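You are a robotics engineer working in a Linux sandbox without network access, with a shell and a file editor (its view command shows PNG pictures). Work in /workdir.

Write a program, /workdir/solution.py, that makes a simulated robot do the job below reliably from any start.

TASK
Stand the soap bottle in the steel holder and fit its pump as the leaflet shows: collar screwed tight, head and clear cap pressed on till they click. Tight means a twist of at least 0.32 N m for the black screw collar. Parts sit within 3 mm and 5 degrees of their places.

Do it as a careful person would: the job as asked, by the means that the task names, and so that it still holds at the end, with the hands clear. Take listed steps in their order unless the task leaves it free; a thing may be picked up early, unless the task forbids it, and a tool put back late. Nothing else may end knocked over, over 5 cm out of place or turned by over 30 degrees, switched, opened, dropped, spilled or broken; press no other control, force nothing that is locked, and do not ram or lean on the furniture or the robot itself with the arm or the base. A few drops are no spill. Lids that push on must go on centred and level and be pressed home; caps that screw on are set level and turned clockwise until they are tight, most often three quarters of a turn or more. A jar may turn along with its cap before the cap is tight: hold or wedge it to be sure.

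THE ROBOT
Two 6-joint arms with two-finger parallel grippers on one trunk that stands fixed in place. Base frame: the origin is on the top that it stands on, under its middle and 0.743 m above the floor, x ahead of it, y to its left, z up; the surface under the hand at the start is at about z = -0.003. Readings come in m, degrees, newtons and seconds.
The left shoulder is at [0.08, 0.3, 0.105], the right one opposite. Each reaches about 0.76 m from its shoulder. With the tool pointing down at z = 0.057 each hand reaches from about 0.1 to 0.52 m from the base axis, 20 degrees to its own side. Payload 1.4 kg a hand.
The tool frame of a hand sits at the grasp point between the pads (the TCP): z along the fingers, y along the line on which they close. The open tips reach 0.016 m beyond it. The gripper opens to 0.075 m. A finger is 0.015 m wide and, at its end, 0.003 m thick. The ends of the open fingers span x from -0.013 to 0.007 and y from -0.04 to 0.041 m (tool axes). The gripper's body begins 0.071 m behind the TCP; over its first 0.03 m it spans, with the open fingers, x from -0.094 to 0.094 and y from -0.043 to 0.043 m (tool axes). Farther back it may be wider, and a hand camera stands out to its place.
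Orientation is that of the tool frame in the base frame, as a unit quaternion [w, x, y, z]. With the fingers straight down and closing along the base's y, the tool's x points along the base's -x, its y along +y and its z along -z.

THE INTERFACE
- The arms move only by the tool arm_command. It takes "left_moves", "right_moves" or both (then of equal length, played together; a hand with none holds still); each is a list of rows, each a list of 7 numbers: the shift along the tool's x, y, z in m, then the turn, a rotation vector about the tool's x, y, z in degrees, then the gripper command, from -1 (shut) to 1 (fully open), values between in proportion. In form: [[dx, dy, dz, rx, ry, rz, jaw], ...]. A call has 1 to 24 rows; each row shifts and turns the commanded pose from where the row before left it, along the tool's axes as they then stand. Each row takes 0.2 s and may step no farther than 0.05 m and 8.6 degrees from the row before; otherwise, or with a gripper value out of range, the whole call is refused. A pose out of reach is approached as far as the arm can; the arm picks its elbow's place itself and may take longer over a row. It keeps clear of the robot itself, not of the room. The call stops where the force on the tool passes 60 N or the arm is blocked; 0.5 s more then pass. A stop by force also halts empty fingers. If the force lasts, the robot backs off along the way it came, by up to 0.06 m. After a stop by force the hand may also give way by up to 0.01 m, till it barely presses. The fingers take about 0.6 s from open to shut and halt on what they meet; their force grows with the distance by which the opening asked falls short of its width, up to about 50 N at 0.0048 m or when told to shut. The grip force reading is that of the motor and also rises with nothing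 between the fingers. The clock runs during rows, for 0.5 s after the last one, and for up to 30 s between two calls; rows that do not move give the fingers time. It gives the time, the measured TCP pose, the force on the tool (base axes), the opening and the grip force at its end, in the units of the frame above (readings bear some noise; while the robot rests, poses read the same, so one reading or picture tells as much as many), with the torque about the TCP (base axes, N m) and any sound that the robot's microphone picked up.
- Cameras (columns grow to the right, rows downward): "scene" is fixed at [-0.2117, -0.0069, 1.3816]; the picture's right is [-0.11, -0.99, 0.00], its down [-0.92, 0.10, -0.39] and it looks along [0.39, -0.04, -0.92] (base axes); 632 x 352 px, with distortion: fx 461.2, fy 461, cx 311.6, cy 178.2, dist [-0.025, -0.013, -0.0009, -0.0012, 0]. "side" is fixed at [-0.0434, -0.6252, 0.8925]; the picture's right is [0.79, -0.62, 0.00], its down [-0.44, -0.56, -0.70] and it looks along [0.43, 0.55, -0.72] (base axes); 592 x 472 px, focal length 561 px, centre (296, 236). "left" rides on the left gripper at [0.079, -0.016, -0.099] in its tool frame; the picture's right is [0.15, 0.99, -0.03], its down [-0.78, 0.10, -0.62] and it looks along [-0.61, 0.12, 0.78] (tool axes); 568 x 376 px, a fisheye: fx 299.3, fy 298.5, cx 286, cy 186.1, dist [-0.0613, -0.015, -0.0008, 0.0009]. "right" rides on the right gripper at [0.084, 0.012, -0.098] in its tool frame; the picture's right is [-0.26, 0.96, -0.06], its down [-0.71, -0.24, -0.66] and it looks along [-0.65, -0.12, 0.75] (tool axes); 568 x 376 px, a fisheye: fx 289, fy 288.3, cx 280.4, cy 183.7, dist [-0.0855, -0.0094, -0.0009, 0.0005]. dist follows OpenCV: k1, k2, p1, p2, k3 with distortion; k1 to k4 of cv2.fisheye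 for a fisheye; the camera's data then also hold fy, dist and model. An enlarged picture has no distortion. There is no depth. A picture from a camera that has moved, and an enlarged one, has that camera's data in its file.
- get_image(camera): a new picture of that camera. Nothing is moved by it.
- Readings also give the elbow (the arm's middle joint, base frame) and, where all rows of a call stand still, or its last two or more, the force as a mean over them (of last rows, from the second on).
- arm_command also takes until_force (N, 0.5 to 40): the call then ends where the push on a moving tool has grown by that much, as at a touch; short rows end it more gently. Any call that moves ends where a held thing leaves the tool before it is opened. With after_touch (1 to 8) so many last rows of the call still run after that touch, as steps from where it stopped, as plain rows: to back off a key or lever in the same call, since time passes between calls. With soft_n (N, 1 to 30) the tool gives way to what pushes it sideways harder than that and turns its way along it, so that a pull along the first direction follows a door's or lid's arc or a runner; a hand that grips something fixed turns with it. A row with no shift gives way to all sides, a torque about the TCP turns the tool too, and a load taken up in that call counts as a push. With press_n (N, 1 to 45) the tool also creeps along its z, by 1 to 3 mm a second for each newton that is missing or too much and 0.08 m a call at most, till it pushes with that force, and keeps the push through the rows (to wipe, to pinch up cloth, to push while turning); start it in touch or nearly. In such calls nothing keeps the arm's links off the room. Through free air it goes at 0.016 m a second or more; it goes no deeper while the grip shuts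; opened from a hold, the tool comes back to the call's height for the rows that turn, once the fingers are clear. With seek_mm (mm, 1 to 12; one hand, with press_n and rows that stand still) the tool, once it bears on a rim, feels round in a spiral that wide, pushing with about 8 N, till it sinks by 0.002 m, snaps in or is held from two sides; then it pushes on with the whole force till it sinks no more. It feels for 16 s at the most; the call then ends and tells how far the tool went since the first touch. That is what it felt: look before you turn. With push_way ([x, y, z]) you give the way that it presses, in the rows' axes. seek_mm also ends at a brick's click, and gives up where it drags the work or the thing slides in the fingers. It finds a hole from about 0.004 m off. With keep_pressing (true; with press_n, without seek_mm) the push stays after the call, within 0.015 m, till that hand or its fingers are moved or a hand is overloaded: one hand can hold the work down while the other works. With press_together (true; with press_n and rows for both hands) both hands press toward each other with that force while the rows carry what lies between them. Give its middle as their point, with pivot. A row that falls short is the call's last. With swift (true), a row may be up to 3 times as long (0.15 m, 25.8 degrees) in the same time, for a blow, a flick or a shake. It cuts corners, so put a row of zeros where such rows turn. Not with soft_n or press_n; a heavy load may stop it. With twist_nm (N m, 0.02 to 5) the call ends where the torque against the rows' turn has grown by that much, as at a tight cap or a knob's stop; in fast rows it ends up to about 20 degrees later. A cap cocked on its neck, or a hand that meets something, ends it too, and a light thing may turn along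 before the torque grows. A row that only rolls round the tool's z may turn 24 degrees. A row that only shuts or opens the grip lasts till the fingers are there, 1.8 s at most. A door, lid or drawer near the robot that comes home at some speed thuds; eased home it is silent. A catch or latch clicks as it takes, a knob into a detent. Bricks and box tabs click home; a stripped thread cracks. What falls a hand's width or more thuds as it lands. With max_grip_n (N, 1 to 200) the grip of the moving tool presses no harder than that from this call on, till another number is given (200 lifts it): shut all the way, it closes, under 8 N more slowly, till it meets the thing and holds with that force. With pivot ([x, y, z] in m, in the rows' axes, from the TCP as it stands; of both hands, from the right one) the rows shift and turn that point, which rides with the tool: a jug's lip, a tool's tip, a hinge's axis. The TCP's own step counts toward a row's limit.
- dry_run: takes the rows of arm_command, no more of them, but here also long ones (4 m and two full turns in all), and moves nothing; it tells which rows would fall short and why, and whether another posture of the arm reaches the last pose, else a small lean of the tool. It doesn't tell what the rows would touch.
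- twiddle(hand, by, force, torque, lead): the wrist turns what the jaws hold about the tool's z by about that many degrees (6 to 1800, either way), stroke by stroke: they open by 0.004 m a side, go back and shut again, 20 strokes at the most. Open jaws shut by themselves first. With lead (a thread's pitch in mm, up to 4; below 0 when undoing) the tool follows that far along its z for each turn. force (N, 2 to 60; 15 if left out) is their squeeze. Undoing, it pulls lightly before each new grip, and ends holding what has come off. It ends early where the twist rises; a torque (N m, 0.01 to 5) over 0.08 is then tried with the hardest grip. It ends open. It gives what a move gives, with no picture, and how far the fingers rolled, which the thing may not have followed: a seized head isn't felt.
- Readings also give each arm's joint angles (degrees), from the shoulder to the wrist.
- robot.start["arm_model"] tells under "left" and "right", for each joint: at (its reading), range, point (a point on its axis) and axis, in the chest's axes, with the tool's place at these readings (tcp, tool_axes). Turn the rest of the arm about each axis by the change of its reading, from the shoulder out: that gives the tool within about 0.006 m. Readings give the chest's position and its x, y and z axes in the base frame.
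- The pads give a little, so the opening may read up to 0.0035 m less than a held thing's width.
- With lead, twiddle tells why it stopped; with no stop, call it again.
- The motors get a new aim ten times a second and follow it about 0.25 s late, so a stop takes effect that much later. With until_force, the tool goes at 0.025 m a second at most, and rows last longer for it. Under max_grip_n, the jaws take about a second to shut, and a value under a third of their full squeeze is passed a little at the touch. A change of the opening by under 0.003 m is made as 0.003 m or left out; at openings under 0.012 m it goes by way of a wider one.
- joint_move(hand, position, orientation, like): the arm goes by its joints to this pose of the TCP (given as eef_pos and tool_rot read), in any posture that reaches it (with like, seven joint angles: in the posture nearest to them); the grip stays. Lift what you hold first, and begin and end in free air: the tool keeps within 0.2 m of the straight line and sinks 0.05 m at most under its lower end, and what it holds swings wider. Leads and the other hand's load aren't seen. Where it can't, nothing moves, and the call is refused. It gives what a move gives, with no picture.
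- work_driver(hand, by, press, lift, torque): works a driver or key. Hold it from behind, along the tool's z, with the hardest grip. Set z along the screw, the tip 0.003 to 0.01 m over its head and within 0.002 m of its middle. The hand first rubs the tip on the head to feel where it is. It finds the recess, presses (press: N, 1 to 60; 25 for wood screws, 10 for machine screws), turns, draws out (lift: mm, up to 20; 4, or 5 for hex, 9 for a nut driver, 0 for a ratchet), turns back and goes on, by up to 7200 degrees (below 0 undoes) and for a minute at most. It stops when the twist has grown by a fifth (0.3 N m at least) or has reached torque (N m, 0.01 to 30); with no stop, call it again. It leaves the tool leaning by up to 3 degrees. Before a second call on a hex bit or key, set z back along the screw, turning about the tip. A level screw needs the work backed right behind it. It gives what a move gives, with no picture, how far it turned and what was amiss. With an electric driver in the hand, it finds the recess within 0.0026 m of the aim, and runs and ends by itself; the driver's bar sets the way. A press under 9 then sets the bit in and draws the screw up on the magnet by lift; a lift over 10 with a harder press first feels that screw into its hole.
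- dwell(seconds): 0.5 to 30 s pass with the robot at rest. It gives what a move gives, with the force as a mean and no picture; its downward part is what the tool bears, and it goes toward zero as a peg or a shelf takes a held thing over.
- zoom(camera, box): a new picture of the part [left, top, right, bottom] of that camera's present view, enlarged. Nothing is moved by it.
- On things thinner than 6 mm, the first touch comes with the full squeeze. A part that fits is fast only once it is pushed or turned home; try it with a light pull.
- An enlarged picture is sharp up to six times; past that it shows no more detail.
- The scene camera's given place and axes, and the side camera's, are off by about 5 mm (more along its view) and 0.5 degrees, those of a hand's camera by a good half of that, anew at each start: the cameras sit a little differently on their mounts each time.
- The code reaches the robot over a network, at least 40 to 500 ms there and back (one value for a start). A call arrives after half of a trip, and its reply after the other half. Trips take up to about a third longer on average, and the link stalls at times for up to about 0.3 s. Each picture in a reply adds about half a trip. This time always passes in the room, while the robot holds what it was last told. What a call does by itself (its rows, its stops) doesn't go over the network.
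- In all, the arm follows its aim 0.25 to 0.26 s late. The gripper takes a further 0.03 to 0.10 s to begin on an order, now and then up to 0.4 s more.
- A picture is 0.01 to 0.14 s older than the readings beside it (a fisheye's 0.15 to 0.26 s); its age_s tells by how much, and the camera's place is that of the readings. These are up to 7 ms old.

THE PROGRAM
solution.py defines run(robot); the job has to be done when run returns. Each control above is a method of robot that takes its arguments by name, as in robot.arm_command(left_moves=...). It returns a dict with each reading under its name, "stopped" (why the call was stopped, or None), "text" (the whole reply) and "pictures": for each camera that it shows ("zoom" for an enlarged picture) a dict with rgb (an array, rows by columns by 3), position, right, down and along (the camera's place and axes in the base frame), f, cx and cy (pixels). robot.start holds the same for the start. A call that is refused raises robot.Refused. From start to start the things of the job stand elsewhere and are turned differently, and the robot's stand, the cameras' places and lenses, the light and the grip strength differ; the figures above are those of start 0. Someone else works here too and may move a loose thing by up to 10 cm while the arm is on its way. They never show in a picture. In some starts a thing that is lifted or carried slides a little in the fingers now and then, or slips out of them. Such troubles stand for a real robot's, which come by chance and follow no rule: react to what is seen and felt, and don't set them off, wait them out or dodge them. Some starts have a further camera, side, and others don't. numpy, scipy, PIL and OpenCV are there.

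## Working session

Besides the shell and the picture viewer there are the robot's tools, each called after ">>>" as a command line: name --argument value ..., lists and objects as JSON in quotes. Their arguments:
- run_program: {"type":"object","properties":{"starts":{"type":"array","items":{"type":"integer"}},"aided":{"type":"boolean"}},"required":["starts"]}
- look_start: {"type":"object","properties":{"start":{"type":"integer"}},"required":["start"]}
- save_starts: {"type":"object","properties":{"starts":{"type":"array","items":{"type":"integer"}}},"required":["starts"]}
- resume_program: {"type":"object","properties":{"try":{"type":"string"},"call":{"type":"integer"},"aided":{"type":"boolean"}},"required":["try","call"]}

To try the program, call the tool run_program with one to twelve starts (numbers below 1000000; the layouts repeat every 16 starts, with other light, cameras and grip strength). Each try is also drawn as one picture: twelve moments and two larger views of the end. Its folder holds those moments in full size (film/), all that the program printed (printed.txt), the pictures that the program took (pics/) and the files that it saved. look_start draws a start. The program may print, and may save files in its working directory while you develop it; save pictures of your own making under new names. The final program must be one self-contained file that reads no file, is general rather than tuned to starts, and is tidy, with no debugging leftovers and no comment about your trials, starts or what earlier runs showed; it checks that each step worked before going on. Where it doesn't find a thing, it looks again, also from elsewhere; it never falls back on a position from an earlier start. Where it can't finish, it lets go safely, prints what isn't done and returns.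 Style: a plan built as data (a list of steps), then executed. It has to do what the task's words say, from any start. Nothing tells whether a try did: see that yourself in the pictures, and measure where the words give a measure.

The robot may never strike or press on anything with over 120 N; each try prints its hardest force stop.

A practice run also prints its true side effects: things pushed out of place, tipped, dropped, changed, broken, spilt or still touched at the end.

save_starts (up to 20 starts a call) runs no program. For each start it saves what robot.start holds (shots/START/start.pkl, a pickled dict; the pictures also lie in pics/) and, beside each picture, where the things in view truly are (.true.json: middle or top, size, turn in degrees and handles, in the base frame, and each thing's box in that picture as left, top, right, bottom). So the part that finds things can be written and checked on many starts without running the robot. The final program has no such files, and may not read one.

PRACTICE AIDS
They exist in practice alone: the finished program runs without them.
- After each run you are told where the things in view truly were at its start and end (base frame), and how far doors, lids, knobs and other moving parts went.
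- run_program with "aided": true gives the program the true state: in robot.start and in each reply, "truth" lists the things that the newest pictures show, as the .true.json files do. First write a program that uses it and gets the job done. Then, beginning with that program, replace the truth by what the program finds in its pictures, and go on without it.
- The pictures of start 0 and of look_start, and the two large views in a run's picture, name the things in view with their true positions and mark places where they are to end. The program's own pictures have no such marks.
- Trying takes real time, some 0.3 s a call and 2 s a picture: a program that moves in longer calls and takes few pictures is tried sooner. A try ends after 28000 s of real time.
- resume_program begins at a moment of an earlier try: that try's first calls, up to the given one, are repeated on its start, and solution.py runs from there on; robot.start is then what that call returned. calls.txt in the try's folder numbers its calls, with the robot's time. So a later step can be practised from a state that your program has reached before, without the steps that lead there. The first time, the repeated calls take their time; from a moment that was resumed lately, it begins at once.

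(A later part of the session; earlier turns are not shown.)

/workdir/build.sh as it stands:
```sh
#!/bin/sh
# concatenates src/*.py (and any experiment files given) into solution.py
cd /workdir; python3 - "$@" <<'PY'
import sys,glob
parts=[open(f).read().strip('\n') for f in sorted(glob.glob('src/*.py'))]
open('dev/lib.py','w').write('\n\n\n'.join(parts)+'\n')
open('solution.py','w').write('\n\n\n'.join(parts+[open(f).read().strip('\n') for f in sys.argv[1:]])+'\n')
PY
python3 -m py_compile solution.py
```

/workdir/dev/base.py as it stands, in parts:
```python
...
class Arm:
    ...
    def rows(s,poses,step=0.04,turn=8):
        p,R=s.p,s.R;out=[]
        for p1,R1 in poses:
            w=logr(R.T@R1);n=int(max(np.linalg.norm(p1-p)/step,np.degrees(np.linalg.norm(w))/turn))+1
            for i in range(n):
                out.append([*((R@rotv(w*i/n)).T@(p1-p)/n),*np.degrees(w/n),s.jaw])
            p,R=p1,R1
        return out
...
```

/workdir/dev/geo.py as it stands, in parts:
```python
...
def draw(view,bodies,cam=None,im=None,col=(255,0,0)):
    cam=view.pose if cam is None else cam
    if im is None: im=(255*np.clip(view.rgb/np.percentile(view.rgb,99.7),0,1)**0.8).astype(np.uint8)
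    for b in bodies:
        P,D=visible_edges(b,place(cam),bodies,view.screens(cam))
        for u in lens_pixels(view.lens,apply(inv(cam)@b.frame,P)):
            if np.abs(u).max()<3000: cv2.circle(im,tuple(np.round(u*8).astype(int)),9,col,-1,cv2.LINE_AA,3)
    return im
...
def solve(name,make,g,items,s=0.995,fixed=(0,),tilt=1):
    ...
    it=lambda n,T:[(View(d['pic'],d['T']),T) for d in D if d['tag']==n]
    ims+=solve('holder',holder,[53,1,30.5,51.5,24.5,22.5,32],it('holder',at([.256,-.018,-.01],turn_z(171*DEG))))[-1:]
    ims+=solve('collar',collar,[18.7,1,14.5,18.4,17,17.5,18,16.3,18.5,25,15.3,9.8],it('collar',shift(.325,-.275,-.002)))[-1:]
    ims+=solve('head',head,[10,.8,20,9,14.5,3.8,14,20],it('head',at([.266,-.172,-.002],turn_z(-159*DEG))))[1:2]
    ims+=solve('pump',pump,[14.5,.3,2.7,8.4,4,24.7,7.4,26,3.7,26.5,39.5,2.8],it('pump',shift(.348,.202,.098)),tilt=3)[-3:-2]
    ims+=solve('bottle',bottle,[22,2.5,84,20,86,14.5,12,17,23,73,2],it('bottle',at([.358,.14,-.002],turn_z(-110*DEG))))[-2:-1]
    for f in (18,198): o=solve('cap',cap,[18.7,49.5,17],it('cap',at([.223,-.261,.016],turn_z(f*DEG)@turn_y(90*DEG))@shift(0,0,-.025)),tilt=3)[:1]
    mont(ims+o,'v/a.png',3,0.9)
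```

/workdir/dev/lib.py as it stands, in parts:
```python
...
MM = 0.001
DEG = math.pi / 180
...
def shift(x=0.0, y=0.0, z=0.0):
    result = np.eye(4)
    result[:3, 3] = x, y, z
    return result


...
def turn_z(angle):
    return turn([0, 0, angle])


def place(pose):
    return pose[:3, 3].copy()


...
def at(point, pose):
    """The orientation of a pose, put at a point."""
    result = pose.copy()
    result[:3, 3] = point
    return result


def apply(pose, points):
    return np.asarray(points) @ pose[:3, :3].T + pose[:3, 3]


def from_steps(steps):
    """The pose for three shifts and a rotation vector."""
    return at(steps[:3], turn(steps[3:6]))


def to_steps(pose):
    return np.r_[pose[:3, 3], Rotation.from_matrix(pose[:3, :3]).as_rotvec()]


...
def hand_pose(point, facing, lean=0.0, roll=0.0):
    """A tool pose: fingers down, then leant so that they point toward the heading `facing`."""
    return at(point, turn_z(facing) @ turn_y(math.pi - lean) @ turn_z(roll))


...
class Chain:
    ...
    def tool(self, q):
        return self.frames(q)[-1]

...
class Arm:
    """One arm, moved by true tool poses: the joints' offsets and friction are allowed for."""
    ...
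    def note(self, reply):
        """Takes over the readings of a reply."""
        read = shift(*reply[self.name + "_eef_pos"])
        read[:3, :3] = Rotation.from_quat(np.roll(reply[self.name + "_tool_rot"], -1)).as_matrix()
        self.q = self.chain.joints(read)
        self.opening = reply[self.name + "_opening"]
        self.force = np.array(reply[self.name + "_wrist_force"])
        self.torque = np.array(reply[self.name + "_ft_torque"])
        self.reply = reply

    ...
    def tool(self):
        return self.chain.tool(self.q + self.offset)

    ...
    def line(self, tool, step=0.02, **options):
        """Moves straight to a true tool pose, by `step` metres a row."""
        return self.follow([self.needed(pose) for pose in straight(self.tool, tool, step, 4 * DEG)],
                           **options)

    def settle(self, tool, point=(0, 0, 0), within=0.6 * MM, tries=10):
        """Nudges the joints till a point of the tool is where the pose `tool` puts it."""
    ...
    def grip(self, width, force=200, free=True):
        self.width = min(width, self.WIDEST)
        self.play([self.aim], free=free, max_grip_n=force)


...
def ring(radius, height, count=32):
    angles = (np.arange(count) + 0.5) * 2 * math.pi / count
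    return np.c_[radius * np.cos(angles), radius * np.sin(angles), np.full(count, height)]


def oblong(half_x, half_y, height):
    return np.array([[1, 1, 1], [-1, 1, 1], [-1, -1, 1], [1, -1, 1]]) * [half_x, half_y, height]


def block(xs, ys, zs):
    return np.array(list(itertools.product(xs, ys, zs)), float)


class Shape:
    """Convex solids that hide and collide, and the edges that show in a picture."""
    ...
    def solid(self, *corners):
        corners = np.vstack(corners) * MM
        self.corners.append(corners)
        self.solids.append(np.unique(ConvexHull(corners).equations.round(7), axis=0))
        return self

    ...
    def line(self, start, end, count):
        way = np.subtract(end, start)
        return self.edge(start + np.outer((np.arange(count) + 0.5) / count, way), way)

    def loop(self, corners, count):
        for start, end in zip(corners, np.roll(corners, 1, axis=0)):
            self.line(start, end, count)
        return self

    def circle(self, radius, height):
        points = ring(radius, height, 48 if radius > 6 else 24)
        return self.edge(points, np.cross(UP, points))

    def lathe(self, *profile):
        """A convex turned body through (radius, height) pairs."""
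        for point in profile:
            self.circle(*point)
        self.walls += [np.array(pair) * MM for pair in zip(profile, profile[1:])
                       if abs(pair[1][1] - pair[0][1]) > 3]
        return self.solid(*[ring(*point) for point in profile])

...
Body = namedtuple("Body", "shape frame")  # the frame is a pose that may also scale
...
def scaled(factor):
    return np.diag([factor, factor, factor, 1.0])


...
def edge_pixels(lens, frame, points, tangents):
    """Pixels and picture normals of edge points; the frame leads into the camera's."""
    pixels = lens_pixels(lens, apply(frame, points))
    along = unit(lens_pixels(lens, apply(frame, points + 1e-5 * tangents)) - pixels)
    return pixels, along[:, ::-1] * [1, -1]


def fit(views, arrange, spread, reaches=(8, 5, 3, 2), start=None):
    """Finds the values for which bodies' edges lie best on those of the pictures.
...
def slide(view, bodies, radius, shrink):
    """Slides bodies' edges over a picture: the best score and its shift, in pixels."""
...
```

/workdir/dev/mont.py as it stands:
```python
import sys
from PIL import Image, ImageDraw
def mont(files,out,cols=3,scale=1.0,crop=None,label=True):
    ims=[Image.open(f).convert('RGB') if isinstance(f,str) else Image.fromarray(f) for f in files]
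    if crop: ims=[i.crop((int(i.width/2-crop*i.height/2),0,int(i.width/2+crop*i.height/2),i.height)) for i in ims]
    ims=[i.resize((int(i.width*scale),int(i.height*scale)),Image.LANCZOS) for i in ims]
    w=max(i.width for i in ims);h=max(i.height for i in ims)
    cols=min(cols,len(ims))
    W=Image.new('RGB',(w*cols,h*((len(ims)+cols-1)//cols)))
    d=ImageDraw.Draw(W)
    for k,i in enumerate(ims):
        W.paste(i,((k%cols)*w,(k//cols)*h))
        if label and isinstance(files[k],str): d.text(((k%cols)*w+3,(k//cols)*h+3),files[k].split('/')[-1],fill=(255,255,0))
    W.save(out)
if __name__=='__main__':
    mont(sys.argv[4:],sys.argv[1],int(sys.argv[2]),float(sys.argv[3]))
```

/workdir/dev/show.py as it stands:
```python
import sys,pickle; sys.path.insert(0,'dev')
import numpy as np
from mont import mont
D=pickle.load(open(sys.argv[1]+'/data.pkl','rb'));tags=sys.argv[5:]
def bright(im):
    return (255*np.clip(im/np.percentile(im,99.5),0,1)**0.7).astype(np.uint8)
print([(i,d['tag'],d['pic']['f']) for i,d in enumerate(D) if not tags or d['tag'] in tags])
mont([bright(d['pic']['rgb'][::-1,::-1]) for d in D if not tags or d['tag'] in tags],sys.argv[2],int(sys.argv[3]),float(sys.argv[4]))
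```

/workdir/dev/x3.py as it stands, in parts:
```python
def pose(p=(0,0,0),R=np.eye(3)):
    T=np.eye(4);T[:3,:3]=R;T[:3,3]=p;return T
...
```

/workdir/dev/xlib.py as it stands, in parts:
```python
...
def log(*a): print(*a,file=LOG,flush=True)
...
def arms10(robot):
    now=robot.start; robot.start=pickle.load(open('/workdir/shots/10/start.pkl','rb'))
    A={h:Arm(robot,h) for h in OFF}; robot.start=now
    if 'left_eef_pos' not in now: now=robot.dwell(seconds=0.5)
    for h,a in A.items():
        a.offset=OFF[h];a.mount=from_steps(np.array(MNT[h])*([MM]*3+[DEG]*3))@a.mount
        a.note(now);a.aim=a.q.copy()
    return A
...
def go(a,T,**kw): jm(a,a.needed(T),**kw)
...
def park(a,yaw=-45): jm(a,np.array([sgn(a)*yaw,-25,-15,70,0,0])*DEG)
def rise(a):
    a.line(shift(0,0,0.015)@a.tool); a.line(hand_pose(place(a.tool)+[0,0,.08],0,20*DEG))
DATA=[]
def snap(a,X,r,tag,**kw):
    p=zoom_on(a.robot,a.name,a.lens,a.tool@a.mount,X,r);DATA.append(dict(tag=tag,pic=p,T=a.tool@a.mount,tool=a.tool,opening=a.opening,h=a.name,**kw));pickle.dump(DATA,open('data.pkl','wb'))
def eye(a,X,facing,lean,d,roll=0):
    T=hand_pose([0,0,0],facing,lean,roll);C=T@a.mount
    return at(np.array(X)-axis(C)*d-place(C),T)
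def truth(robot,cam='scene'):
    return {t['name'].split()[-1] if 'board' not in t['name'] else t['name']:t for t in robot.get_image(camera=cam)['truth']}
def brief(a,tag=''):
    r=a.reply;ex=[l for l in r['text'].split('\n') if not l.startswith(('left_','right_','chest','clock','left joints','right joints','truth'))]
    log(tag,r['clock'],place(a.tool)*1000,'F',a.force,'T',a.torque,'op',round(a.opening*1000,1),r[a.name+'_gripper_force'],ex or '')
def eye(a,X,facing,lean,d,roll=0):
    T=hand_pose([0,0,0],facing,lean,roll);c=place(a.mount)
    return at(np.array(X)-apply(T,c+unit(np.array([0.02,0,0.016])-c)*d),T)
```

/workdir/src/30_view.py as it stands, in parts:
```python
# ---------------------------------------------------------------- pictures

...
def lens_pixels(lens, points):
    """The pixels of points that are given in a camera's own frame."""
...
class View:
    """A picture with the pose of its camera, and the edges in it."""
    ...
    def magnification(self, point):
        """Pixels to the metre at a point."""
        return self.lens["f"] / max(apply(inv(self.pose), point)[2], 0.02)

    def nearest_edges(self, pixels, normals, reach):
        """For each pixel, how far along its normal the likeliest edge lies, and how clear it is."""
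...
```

View /workdir/v/a.png

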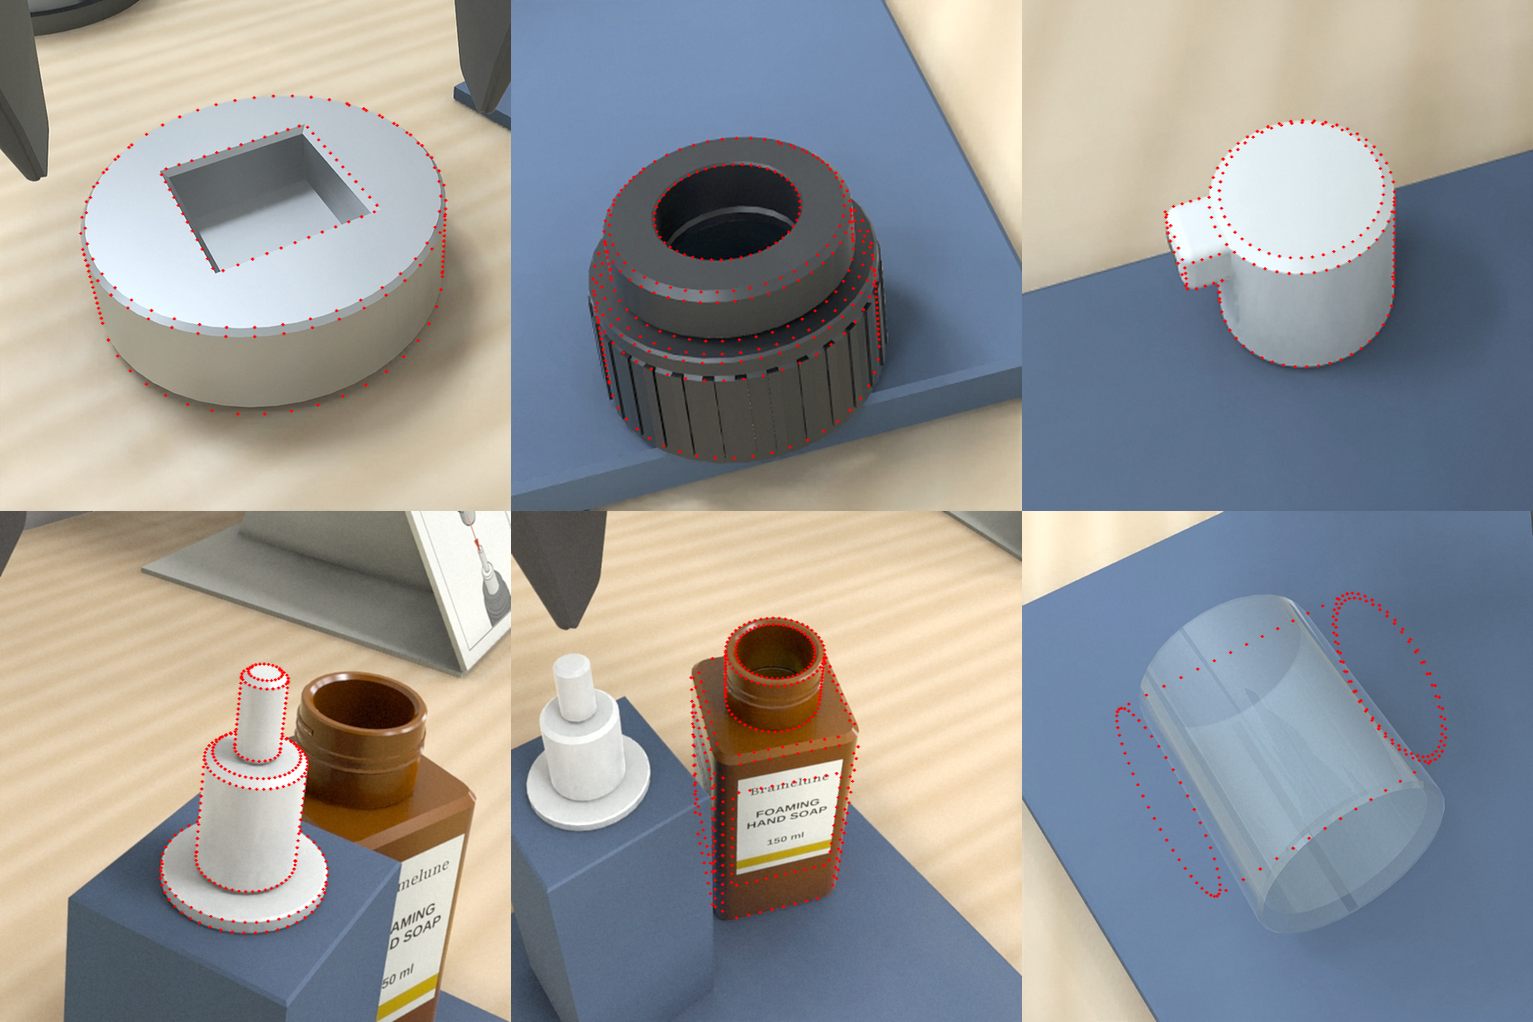

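```bash
cd /workdir; python3 - <<'EOF'
s=open('dev/geo.py').read()
s=s.replace('[53,1,30.5,51.5,24.5,22.5,32]','[53,3.5,30.5,51.5,24.5,22.5,32]').replace('[22,2.5,84,20,86,14.5,12,17,23,73,2]','[22,2,88,20,90,14.5,11.6,17,27,77,2]').replace('(18,198)','(108,288)').replace('[18.7,1,14.5,18.4,17,17.5,18,16.3,18.5,25,15.3,9.8]','[18.7,1,15,18.4,17,17.5,18,16.1,18.5,25,15.3,9.6]')
s=s.replace("'v/a.png',3,0.9","'v/a.png',3,0.9").replace("mont(ims+o,","mont([ims[1],ims[4]]+o,")
open('dev/geo.py','w').write(s)
EOF
python3 dev/geo.py; python3 - <<'EOF'
import json,glob,numpy as np
from scipy.optimize import linprog
S={}
for s in range(16):
    for f in glob.glob(f'/workdir/shots/{s}/pics/*.true.json'):
        for t in json.load(open(f))['things']: S.setdefault(t['name'],{})[s]=np.array(t['size'])*1000
names=[(n,i) for n in S if n not in('cap board','pump leaflet') for i in range(3)]
n=len(names);A=[];b=[]
for j,(nm,i) in enumerate(names):
    for s in range(16):
        r=np.zeros(n+16);r[j]=r[n+s]=1;A+=[r,-r];b+=[np.log(S[nm][s][i]+.52),-np.log(S[nm][s][i]-.52)]
bd=[(None,None)]*(n+16);bd[0]=(np.log(106),)*2
out=[]
for j in range(n+16):
    c=np.eye(n+16)[j];lo=linprog(c,A,b,bounds=bd);hi=linprog(-c,A,b,bounds=bd)
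    out.append(f"{names[j] if j<n else j-n} {np.exp(lo.fun):.3f}-{np.exp(-hi.fun):.3f}")
print('; '.join(out))
EOF
```

```text
holder [53.    4.54 30.53 51.53 24.79 22.5  32.  ] 
   sd [0.   0.17 0.1  0.06 0.05 1.83 1.83] scores [0.7  0.77 0.74 0.73 0.77] depth% [1.33 0.77 1.06 0.61 0.33]
collar [18.7   0.18 15.58 18.65 17.65 17.46 17.74 15.93 18.55 25.15 15.19  9.41] 
   sd [0.   0.14 0.1  0.04 0.1  0.07 0.17 0.03 0.1  0.06 0.05 0.03] scores [0.64 0.65 0.49 0.54 0.63] depth% [ 0.89 -1.47  1.03  0.09 -1.56]
head [10.    1.17 19.84  8.83 14.27  3.78 14.36 19.34] 
   sd [0.   0.13 0.06 0.02 0.05 0.04 0.2  0.16] scores [0.72 0.7  0.71 0.72 0.7 ] depth% [-0.77 -1.35  0.11 -0.88 -1.56]
pump [14.5   0.29  2.46  8.65  3.79 23.99  7.38 25.15  3.82 26.07 39.54  2.79] 
   sd [0.   0.11 0.1  0.02 0.1  0.06 0.04 0.06 0.02 0.06 0.05 0.05] scores [0.59 0.49 0.69 0.58 0.68 0.54 0.67 0.74 0.73 0.69] depth% [4.21 1.42 0.16 3.52 1.41 0.27 0.41 0.58 1.03 0.6 ]
bottle [22.    1.94 87.78 20.12 89.85 14.59 11.68 17.   28.6  77.69  0.65] 
   sd [0.   0.1  0.16 0.14 0.12 0.05 0.08 0.11 0.25 0.14 0.35] scores [0.44 0.55 0.54 0.57 0.5  0.27 0.49 0.6 ] depth% [2.84 0.28 2.55 1.6  2.29 0.06 1.47 2.06]
cap [18.7  48.98 18.39] 
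   sd [0.   0.16 0.1 ] scores [0.51 0.39 0.5 ] depth% [-2.65  1.38 -1.87]
cap [18.7  49.27 17.26] 
   sd [0.   0.15 0.1 ] scores [0.41 0.48 0.45] depth% [-1.87  1.34 -1.9 ]
('steel holder', 0) 106.000-106.000; ('steel holder', 1) 105.630-106.371; ('steel holder', 2) 31.632-32.173; ('hand soap bottle', 0) 44.162-44.479; ('hand soap bottle', 1) 44.162-44.479; ('hand soap bottle', 2) 105.630-106.371; ('foaming pump', 0) 28.644-29.183; ('foaming pump', 1) 28.644-29.183; ('foaming pump', 2) 137.508-137.990; ('black screw collar', 0) 37.389-37.705; ('black screw collar', 1) 37.389-37.705; ('black screw collar', 2) 25.875-26.237; ('white pump head', 0) 20.141-20.301; ('white pump head', 1) 24.598-24.882; ('white pump head', 2) 20.871-21.290; ('clear cap', 0) 37.389-37.705; ('clear cap', 1) 37.389-37.705; ('clear cap', 2) 49.936-50.249; ('bottle board', 0) 144.215-144.767; ('bottle board', 1) 173.165-173.814; ('bottle board', 2) 108.525-109.055; 0 1.023-1.029; 1 0.995-1.000; 2 0.963-0.967; 3 0.989-0.995; 4 0.989-0.995; 5 1.011-1.014; 6 1.025-1.030; 7 0.958-0.964; 8 0.977-0.985; 9 0.995-1.000; 10 0.989-0.995; 11 1.026-1.031; 12 1.023-1.029; 13 1.026-1.031; 14 0.964-0.967; 15 1.033-1.036
```

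View /workdir/v/a.png

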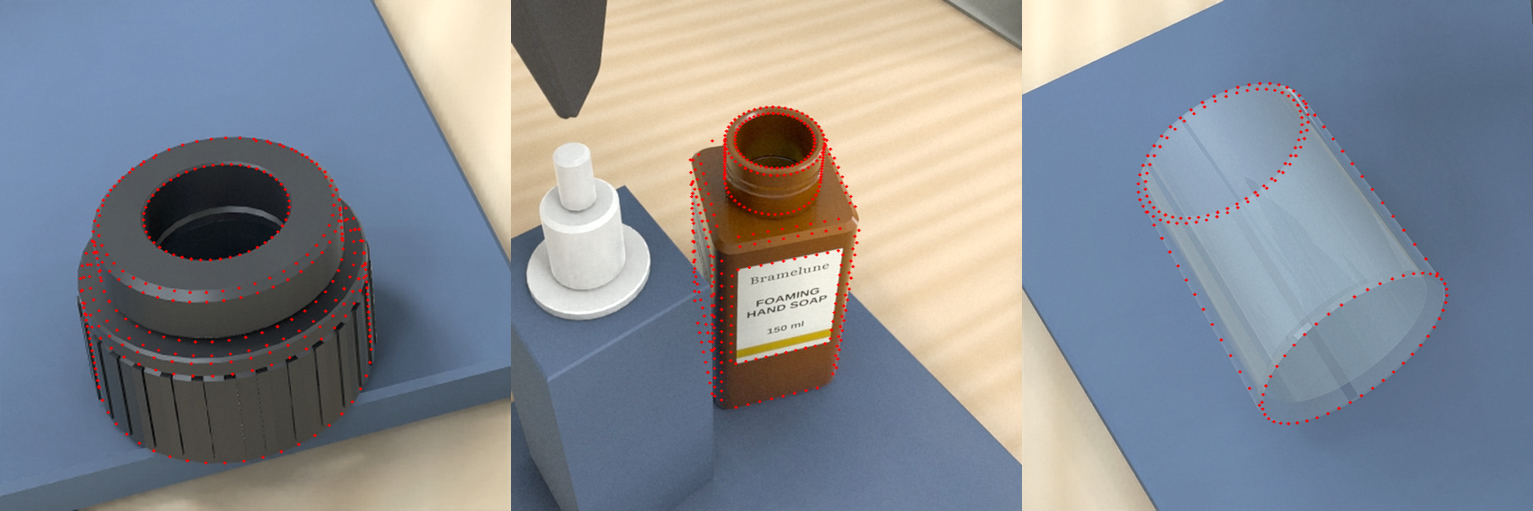

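```bash
cd /workdir
cat > dev/fing.py <<'EOF'
from geo import *
def lines(g):
    # each row: start, end (x, y beyond the pad, z)
    return np.array([[[7,g[0],13],[7,g[1],-9]],[[7,g[2],-18],[g[3],g[4],-50]],[[g[5],g[6],13],[g[7],g[8],-45]],[[4,g[9],g[10]],[-3,g[9],g[10]]],[[g[11],g[12],12],[g[13],g[14],-15]],[[g[15],.3,g[16]],[g[15],1.9,g[16]]]])
def shape(g,op):
    s=Shape()
    for sg in (1,-1):
        for (a,b),n in zip((lines(g)+[0,op*500,0])*[1,sg,1],(12,20,20,8,20,4)): s.line(a,b,n)
    return s
G={}
for s in range(20):
    st=pickle.load(open(f'shots/{s}/start.pkl','rb'))
    class R: start=st
    for h in ('left','right'):
        a=Arm(R,h);G[s,h]=[a.mount,[(View(st['pictures'][h],a.mount),a.opening)]]
for s in (10,5,7,9):
    for p in pickle.load(open(f'runs/006_start{s}/data.pkl','rb'))[2]: G[s,p['h']][1].append((View(p['pic'],G[s,p['h']][0]),p['r'][p['h']+'_opening']))
g=np.array([3.3,6.5,9,7,20,7,0,7,2,0,16,-9,0,-37,1.5,6,15.5]);g0=g.copy();sp=np.array([3*MM]*3+[.3*DEG]*3);X={}
def okmask(g,op,eye):
    m=[]
    for sg in (1,-1):
        front=sg*eye[1]>op/2+.002
        m+=[np.full(n,v) for n,v in zip((12,20,20,8,20,4),(1,1,front,not front,not front,1))]
    return np.concatenate(m)>0
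def pick(g,op,eye):
    s=shape(g,op);m=okmask(g,op,eye);s.points=s.points[m];s.tangents=s.tangents[m];return s
for rep in range(2):
  for k,(M,vs) in G.items():
    v,op=vs[0];b=Body(pick(g,op,place(M)),np.eye(4));best=None
    for dz in (-.005,0,.005):
        v.pose=M@shift(0,0,dz);sc,d=slide(v,[b],30,2);m=v.magnification([0,0,0]);x=np.r_[-d/m,dz,0,0,0]
        r=fit([v],lambda x:([M@from_steps(x)],[b]),sp,(8,6,4,3,3),x)
        if best is None or r.score>best.score: best=r
    X[k]=best.values
  for reach in (12,10,8,8,6,5,4,3,3,2,2,2):
    A=np.eye(len(g))*.3;A[[10,5],[10,5]]=4;bb=-A@(g-g0);S={};sc=[]
    shs={}
    for k,(M,vs) in G.items():
        x=X[k];rows=[]
        for v,op in vs:
            key=(round(op,4),k[1])
            if key not in shs: shs[key]=[pick(g+e*.01,op,place(M)) for e in np.r_[np.zeros((1,len(g))),np.eye(len(g))]]
            sh=shs[key];u,n=edge_pixels(v.lens,inv(M@from_steps(x)),sh[0].points,sh[0].tangents);d,c=v.nearest_edges(u,n,reach)
            f=lambda s,x:((lens_pixels(v.lens,apply(inv(M@from_steps(x)),s.points))-u)*n).sum(1)
            W=np.sqrt(c/(1+(d/(.35*reach))**2))/1.0;sc.append(np.sqrt((c*d*d).sum()/c.sum()))
            rows.append(np.c_[np.array([f(sh[0],x+1e-3*e)/1e-3 for e in np.diag(sp)]+[f(o,x)/.01 for o in sh[1:]]).T,d]*W[:,None])
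        R=np.vstack(rows+[np.c_[np.eye(6),np.zeros((6,len(g))),-x/sp]]);Jx,Jg,d=R[:,:6],R[:,6:-1],R[:,-1];Pi=np.linalg.pinv(Jx);Pm=np.eye(len(d))-Jx@Pi;A+=Jg.T@Pm@Jg;bb+=Jg.T@Pm@d;S[k]=Pi,Jg,d
    dg=np.linalg.solve(A,bb);g=g+dg
    for k,(Pi,Jg,d) in S.items(): X[k]=X[k]+Pi@(d-Jg@dg)*sp
  print(g,np.sqrt(np.diag(inv(A))),np.percentile(sc,[10,50,90,100]))
print(lines(g).round(2).tolist())
E={k:to_steps(G[k][0]@from_steps(X[k])@inv(G[k][0]))/([MM]*3+[DEG]*3) for k in G}
for h in ('left','right'):
    e=np.array([E[s,h] for s in range(20)]);print(h,e.mean(0),e.std(0),E[10,h],np.array([X[s,h]/([MM]*3+[DEG]*3) for s in range(20)]).std(0))
mont([draw(v,[Body(pick(g,op,place(G[k][0])),np.eye(4))],G[k][0]@from_steps(X[k])) for k in ((10,'left'),(5,'right')) for v,op in G[k][1][1:]],'v/a.png',4,.7)
EOF
time python3 dev/fing.py
```

```text
[  3.14   7.02   9.98   7.12  23.2    7.07  -0.67   7.28   2.72   0.09  15.13  -6.61  -0.19 -31.31   0.94   6.12  16.  ] [0.07 0.07 0.14 0.09 0.16 0.4  0.06 0.45 0.05 0.04 0.34 0.38 0.05 0.38 0.05 0.61 0.95] [0.19 0.3  0.49 0.69]
[  3.14   7.02   9.98   7.12  23.2    7.07  -0.67   7.28   2.72   0.09  15.13  -6.61  -0.19 -31.31   0.94   6.12  16.  ] [0.07 0.07 0.14 0.09 0.16 0.4  0.06 0.45 0.05 0.04 0.34 0.38 0.05 0.38 0.05 0.61 0.95] [0.19 0.3  0.49 0.69]
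[[[7.0, 3.14, 13.0], [7.0, 7.02, -9.0]], [[7.0, 9.98, -18.0], [7.12, 23.2, -50.0]], [[7.07, -0.67, 13.0], [7.28, 2.72, -45.0]], [[4.0, 0.09, 15.13], [-3.0, 0.09, 15.13]], [[-6.61, -0.19, 12.0], [-31.31, 0.94, -15.0]], [[6.12, 0.3, 16.0], [6.12, 1.9, 16.0]]]
left [-0.15 -0.24  1.07 -0.1   0.06  0.  ] [1.88 1.18 2.79 0.11 0.16 0.11] [-3.41 -2.56  5.42 -0.19  0.11 -0.02] [1.22 1.42 3.01 0.17 0.09 0.11]
right [ 1.06  1.11  1.27 -0.09  0.07 -0.07] [1.76 2.05 2.43 0.24 0.16 0.16] [ 3.5  -1.31 -0.17  0.18  0.27 -0.13] [1.86 1.67 2.45 0.16 0.2  0.21]
real	0m7.492s
user	0m11.347s
sys	0m0.487s
```

View /workdir/v/a.png

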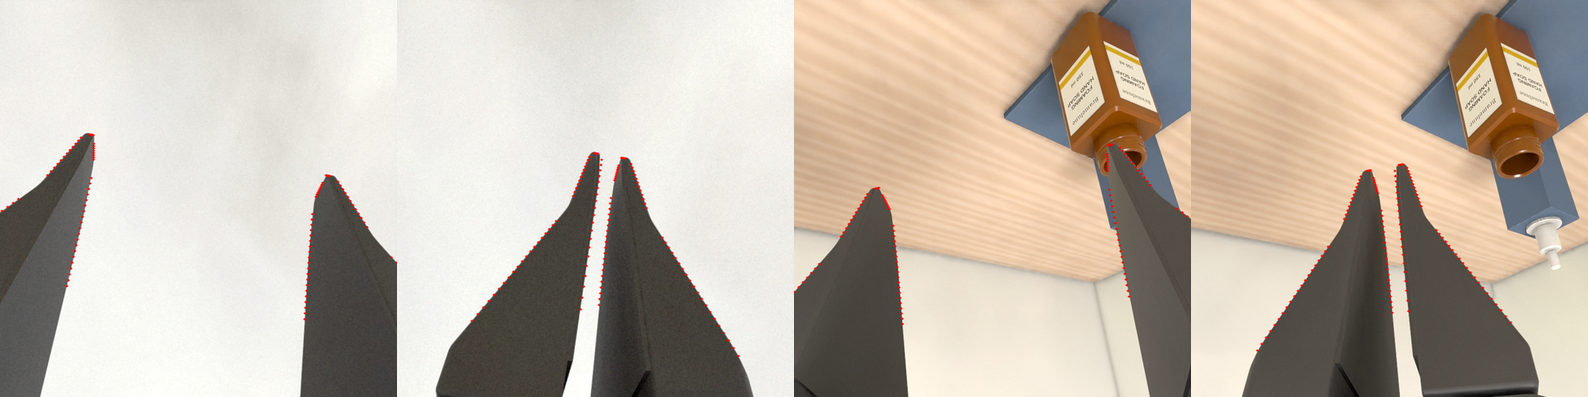

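```bash
cd /workdir; cat >> src/40_shape.py <<'EOF'


def holder_shape():
    shape = Shape().lathe((53, 4.5), (53, 30.5), (51.5, 32)).solid(ring(50, 0), ring(50, 5))
    return shape.loop(oblong(24.8, 24.8, 32), 14)


def bottle_shape():
    half, corner = 22.0, 20.0
    shape = Shape().solid(*[oblong(*sides, z) for z in (1, 84.8)
                            for sides in ((half, corner), (corner, half))], oblong(20, 20, 86.8))
    for side in range(4):
        def face(*points, side=side):
            return apply(turn_z(side * 90 * DEG), points)
        for y in (corner, -corner):
            shape.line(*face((half, y, 5), (half, y, 82)), 12)
        for x, z in ((half, 84.8), (20.1, 86.8), (half, 1.5)):
            shape.line(*face((x, -17, z), (x, 17, z)), 8)
        shape.loop(face((half, -17, 28), (half, 17, 28), (half, 17, 77.5), (half, -17, 77.5)), 10)
    return shape.lathe((14.5, 86.8), (14.5, 105.6)).circle(11.7, 106)


def pump_shape():
    shape = Shape().lathe((14.5, 0.3), (14.5, 2.45)).lathe((8.65, 3.8), (8.65, 24), (7.4, 25.15))
    return shape.lathe((3.82, 26.05), (3.82, 39.55), (2.8, 40.5))


def collar_shape():
    shape = Shape().lathe((18.7, 0.4), (18.7, 15.5), (18.55, 17.4))
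    return shape.lathe((16.05, 18.55), (16.05, 25.1), (15.25, 26)).circle(9.5, 26)


def head_shape():
    shape = Shape().lathe((10.05, 1.15), (10.05, 19.85), (8.87, 21))
    shape.solid(block((0, 14.35), (-3.8, 3.8), (14.3, 19.35)))
    mouth = oblong(3.8, 2.5, 14.35)[:, [2, 0, 1]] + [0, 0, 16.83]
    for corner in mouth:
        shape.line(corner - [0.5, 0, 0], corner - [4.3, 0, 0], 4)
    return shape.loop(mouth, 5)


def cap_shape():
    return Shape(opaque=False).lathe((18.75, 0), (18.75, 49.5))
EOF
cat >> dev/xlib.py <<'EOF'
MNT={'left':[-4.2,-2.5,5,-.25,.05,0],'right':[2.6,-1.5,-.4,.25,.2,-.1]}
S=0.992
SH=dict(holder=holder_shape(),bottle=bottle_shape(),pump=pump_shape(),collar=collar_shape(),head=head_shape(),cap=cap_shape())
FING=Shape().solid(block((-5,7),(0,2.6),(16,)),block((-28,7),(.8,7.6),(-12,))).solid(block((-28,7),(.8,7.6),(-12,)),block((-75,7),(3,25),(-55,-70)))
def view(a,X,r,tag):
    snap(a,X,r,tag);d=DATA[-1]
    d['riders']=[(Body(FING,inv(a.mount)@np.diag([1,sg,1,1.])@shift(0,a.opening/2,0)),.8*MM) for sg in (1,-1)];v=View(d['pic'],d['T'],d.pop('riders'));d['fits']=[];return v
def locate(v,name,T,doubt=.012,tilt=1,others=()):
    sh=SH[name];m=v.magnification(place(T));size=np.ptp(sh.points,axis=0).max();v.fixtures=[(Body(SH[n],P@scaled(S)),.5*MM) for n,P in others]
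    sc,d=slide(v,[Body(sh,T@scaled(S))],doubt*m,max(1,int(size*m/60)));T0=T
    T=shift(*(v.pose[:3,:2]@d/m))@T
    r=fit([v],lambda x:([v.pose],[Body(sh,T@from_steps(x)@scaled(S))]),[doubt/2]*3+[tilt*DEG]*2+[4*DEG],(10,8,8,5,5,3,2,2));T=T@from_steps(r.values)
    log('  locate',name,'%.2f %.2f'%(sc,r.score),(place(T)-place(T0))*1000,to_steps(T@inv(T0))[3:]/DEG);DATA[-1]['fits'].append((name,T));pickle.dump(DATA,open('data.pkl','wb'));return T
def see(a,name,T,z,r,**kw): return locate(view(a,apply(T,[0,0,z]),r,name),name,T,**kw)
def pick(a,name,T,G,z,r,width,force,lift):
    hold=inv(G)@T
    go(a,shift(0,0,.045)@G);a.grip(width)
    T=see(a,name,T,z,r);G=T@inv(hold)
    a.line(shift(0,0,.03)@G);a.line(G,.005);T=see(a,name,T,z,r,doubt=.004);G=T@inv(hold);a.settle(G,within=.001,tries=4)
    a.grip(0,force);brief(a,'gripped');hold=inv(a.tool)@T
    a.line(shift(0,0,lift)@G,.006);brief(a,'lifted')
    return inv(a.tool)@see(a,name,a.tool@hold,z,r,doubt=.004,tilt=2)
def tr(robot,*names):
    T={**truth(robot,'side'),**truth(robot)}
    for n in names: log('  TRUTH',n,*[T[n][k] for k in ('centre','yaw','tilt','foot_top_z')] if n in T else '?')
EOF
cat > dev/x5.py <<'EOF'
def run(robot):
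    A=arms10(robot);L,R=A['left'],A['right']
    for a in A.values(): rise(a);park(a,0)
    H=at([.256,-.018,-.01],turn_z(171*DEG));B=at([.358,.14,-.002],turn_z(-110*DEG));P=shift(.348,.202,.098)
    go(R,eye(R,place(H)+[0,0,.1],55*DEG,55*DEG,.26))
    hold=pick(L,'bottle',B,hand_pose(place(B)+[0,0,.08],-110*DEG,5*DEG),.06,.07,.07,20,.04)
    G=at(place(H)+[0,0,.045],turn_z(-99*DEG))@inv(hold);L.line(G);brief(L)
    for i in range(2):
        v=view(L,place(H)+[0,0,.06],.08,'both');Bh=locate(v,'bottle',L.tool@hold,.004);hold=inv(L.tool)@Bh;H=locate(v,'holder',H,others=[('bottle',Bh)])
        G=H@shift(0,0,.037)@turn_z(90*DEG)@inv(hold);L.line(G,.005);L.settle(G,place(hold));tr(robot,'bottle')
    snap(R,place(H)+[0,0,.08],.08,'side')
    L.line(shift(0,0,-.04)@G,.004,until_force=8,free=False);brief(L,'down');tr(robot,'bottle')
    L.grip(.075);brief(L,'open');tr(robot,'bottle','holder');L.line(shift(0,0,.06)@L.tool);park(L,0)
    snap(R,place(H)+[0,0,.06],.07,'side');snap(R,place(H)+[0,0,.095],.04,'side')
    hold=pick(L,'pump',P,hand_pose(place(P)+[-.005,0,.024],-20*DEG,35*DEG),.02,.04,.05,20,.115)
    G=at(place(H)+[0,0,.22],turn_z(-40*DEG))@inv(hold);L.line(G);brief(L)
    snap(R,place(H)+[0,0,.17],.08,'side');snap(R,place(H)+[0,0,.21],.035,'side');snap(L,place(H)+[0,0,.17],.07,'own')
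    pickle.dump((H,hold),open('/workdir/dev/state.pkl','wb'))
EOF
cat >> dev/show.py <<'EOF'
from geo import *
import lib
FING=Shape().solid(block((-5,7),(0,2.6),(16,)),block((-28,7),(.8,7.6),(-12,))).solid(block((-28,7),(.8,7.6),(-12,)),block((-75,7),(3,25),(-55,-70)))
mont([draw(View(d['pic'],d['T']),[Body(getattr(lib,n+'_shape')(),T@scaled(.992)) for n,T in d.get('fits',[])])[::-1,::-1] for d in D if not tags or d['tag'] in tags],sys.argv[2],int(sys.argv[3]),float(sys.argv[4]))
EOF
sed -i '/^print/d; /^mont(\[bright/d' dev/show.py
./build.sh dev/xlib.py dev/x5.py
```

```text
(no output)
```

>>> run_program --starts '[10]' --aided true

```text
start 10: the program crashed; ended at 41 s after 42 calls; force stops 0; side effects: the hand isn't clear of pump bottle; picture: runs/009_start10/film.png
truly, at the start (base frame, m): steel holder middle [0.256, -0.018, 0.006], turned 171.0 degrees; hand soap bottle middle [0.358, 0.14, 0.05], turned -110.0 degrees; foaming pump middle [0.348, 0.202, 0.07], turned -2.0 degrees; black screw collar middle [0.325, -0.275, 0.011], turned 64.0 degrees; white pump head middle [0.266, -0.172, 0.008], turned -69.0 degrees; clear cap middle [0.223, -0.261, 0.016], turned 108.0 degrees; pump leaflet middle [0.517, -0.305, 0.121], turned -88.0 degrees; bottle board middle [0.306, 0.167, 0.044], turned -88.0 degrees; cap board middle [0.264, -0.235, -0.006], turned -71.0 degrees
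truly, at the end (base frame, m): steel holder middle [0.256, -0.018, 0.006], turned 171.0 degrees; hand soap bottle middle [0.256, -0.018, 0.053], turned -99.0 degrees; foaming pump middle [0.348, 0.202, 0.07], turned -2.0 degrees; black screw collar middle [0.325, -0.275, 0.011], turned 64.0 degrees; white pump head middle [0.266, -0.172, 0.008], turned -69.0 degrees; clear cap middle [0.223, -0.261, 0.016], turned 108.0 degrees; cap board middle [0.264, -0.235, -0.006], turned -71.0 degrees; bottle board middle [0.306, 0.167, 0.044], turned -88.0 degrees; pump leaflet middle [0.517, -0.305, 0.121], turned -88.0 degrees
Traceback (most recent call last):
  File "solution.py", line 689, in run
    L.grip(.075);brief(L,'open');tr(robot,'bottle','holder');L.line(shift(0,0,.06)@L.tool);park(L,0)
                                                             ~~~~~~^^^^^^^^^^^^^^^^^^^^^^^
  File "solution.py", line 243, in line
    return self.follow([self.needed(pose) for pose in straight(self.tool, tool, step, 4 * DEG)],
                        ~~~~~~~~~~~^^^^^^
  File "solution.py", line 210, in needed
    raise Setback(f"the {self.name} hand can't reach that far")
<run_path>.Setback: the left hand can't reach that far
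```

```bash
cd /workdir; r=$(ls -d runs/* | tail -1); cat $r/log.txt; python3 dev/show.py $r v/b.png 6 0.56
```

```text
  locate bottle 0.41 0.56 [-2.41  0.17 -3.11] [0.55 0.5  0.32]
  locate bottle 0.47 0.56 [ 0.06  0.48 -0.55] [ 0.36  0.06 -0.85]
gripped 25.0 [355.96 139.87  73.46] F [-6.5  3.2  0.2] T [-0.03 -0.13  0.09] op 43.2 16.2 
lifted 26.9 [356.39 139.54 108.44] F [ 2.8 -1.1 -3.1] T [ 0.   -0.11 -0.02] op 43.2 16.3 
  locate bottle 0.45 0.53 [-1.29 -0.08  0.63] [ 0.23  0.33 -0.06]
 29.6 [254.94 -17.57 113.84] F [-3.1  6.9 -4.2] T [-0.11  0.   -0.06] op 43.2 16.5 
  locate bottle 0.50 0.54 [-0.04  0.13 -0.15] [ 0.15  0.03 -0.44]
  locate holder 0.56 0.74 [-2.91 -0.69  2.26] [ 0.05  0.07 -0.21]
  TRUTH bottle [0.256, -0.018, 0.081] -99.0 0 [0.028, 0.134]
  locate bottle 0.47 0.53 [-0.09  0.06 -0.01] [ 0.03  0.04 -0.11]
  locate holder 0.59 0.75 [0.92 0.76 0.03] [-0.02  0.03 -0.16]
  TRUTH bottle [0.256, -0.018, 0.081] -99.0 0 [0.028, 0.134]
down 40.0 [253.09 -16.75 103.05] F [-2.   2.6 -2.4] T [ 0.01 -0.05  0.  ] op 43.2 15.8 ["stopped in row 3 (left hand): the force on the tool changed by as much as was asked; the commanded pose now lies on the row's line, as far along as the tool got"]
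  TRUTH bottle [0.255, -0.017, 0.076] -99.0 0 [0.023, 0.129]
open 41.2 [253.29 -16.75 103.05] F [-1.   1.6 -3. ] T [-0.02 -0.01 -0.01] op 75.1 0.0 
  TRUTH bottle [0.256, -0.018, 0.053] -99.0 0 [0.001, 0.106]
  TRUTH holder [0.256, -0.018, 0.006] 171.0 0 [-0.01, 0.022]
```

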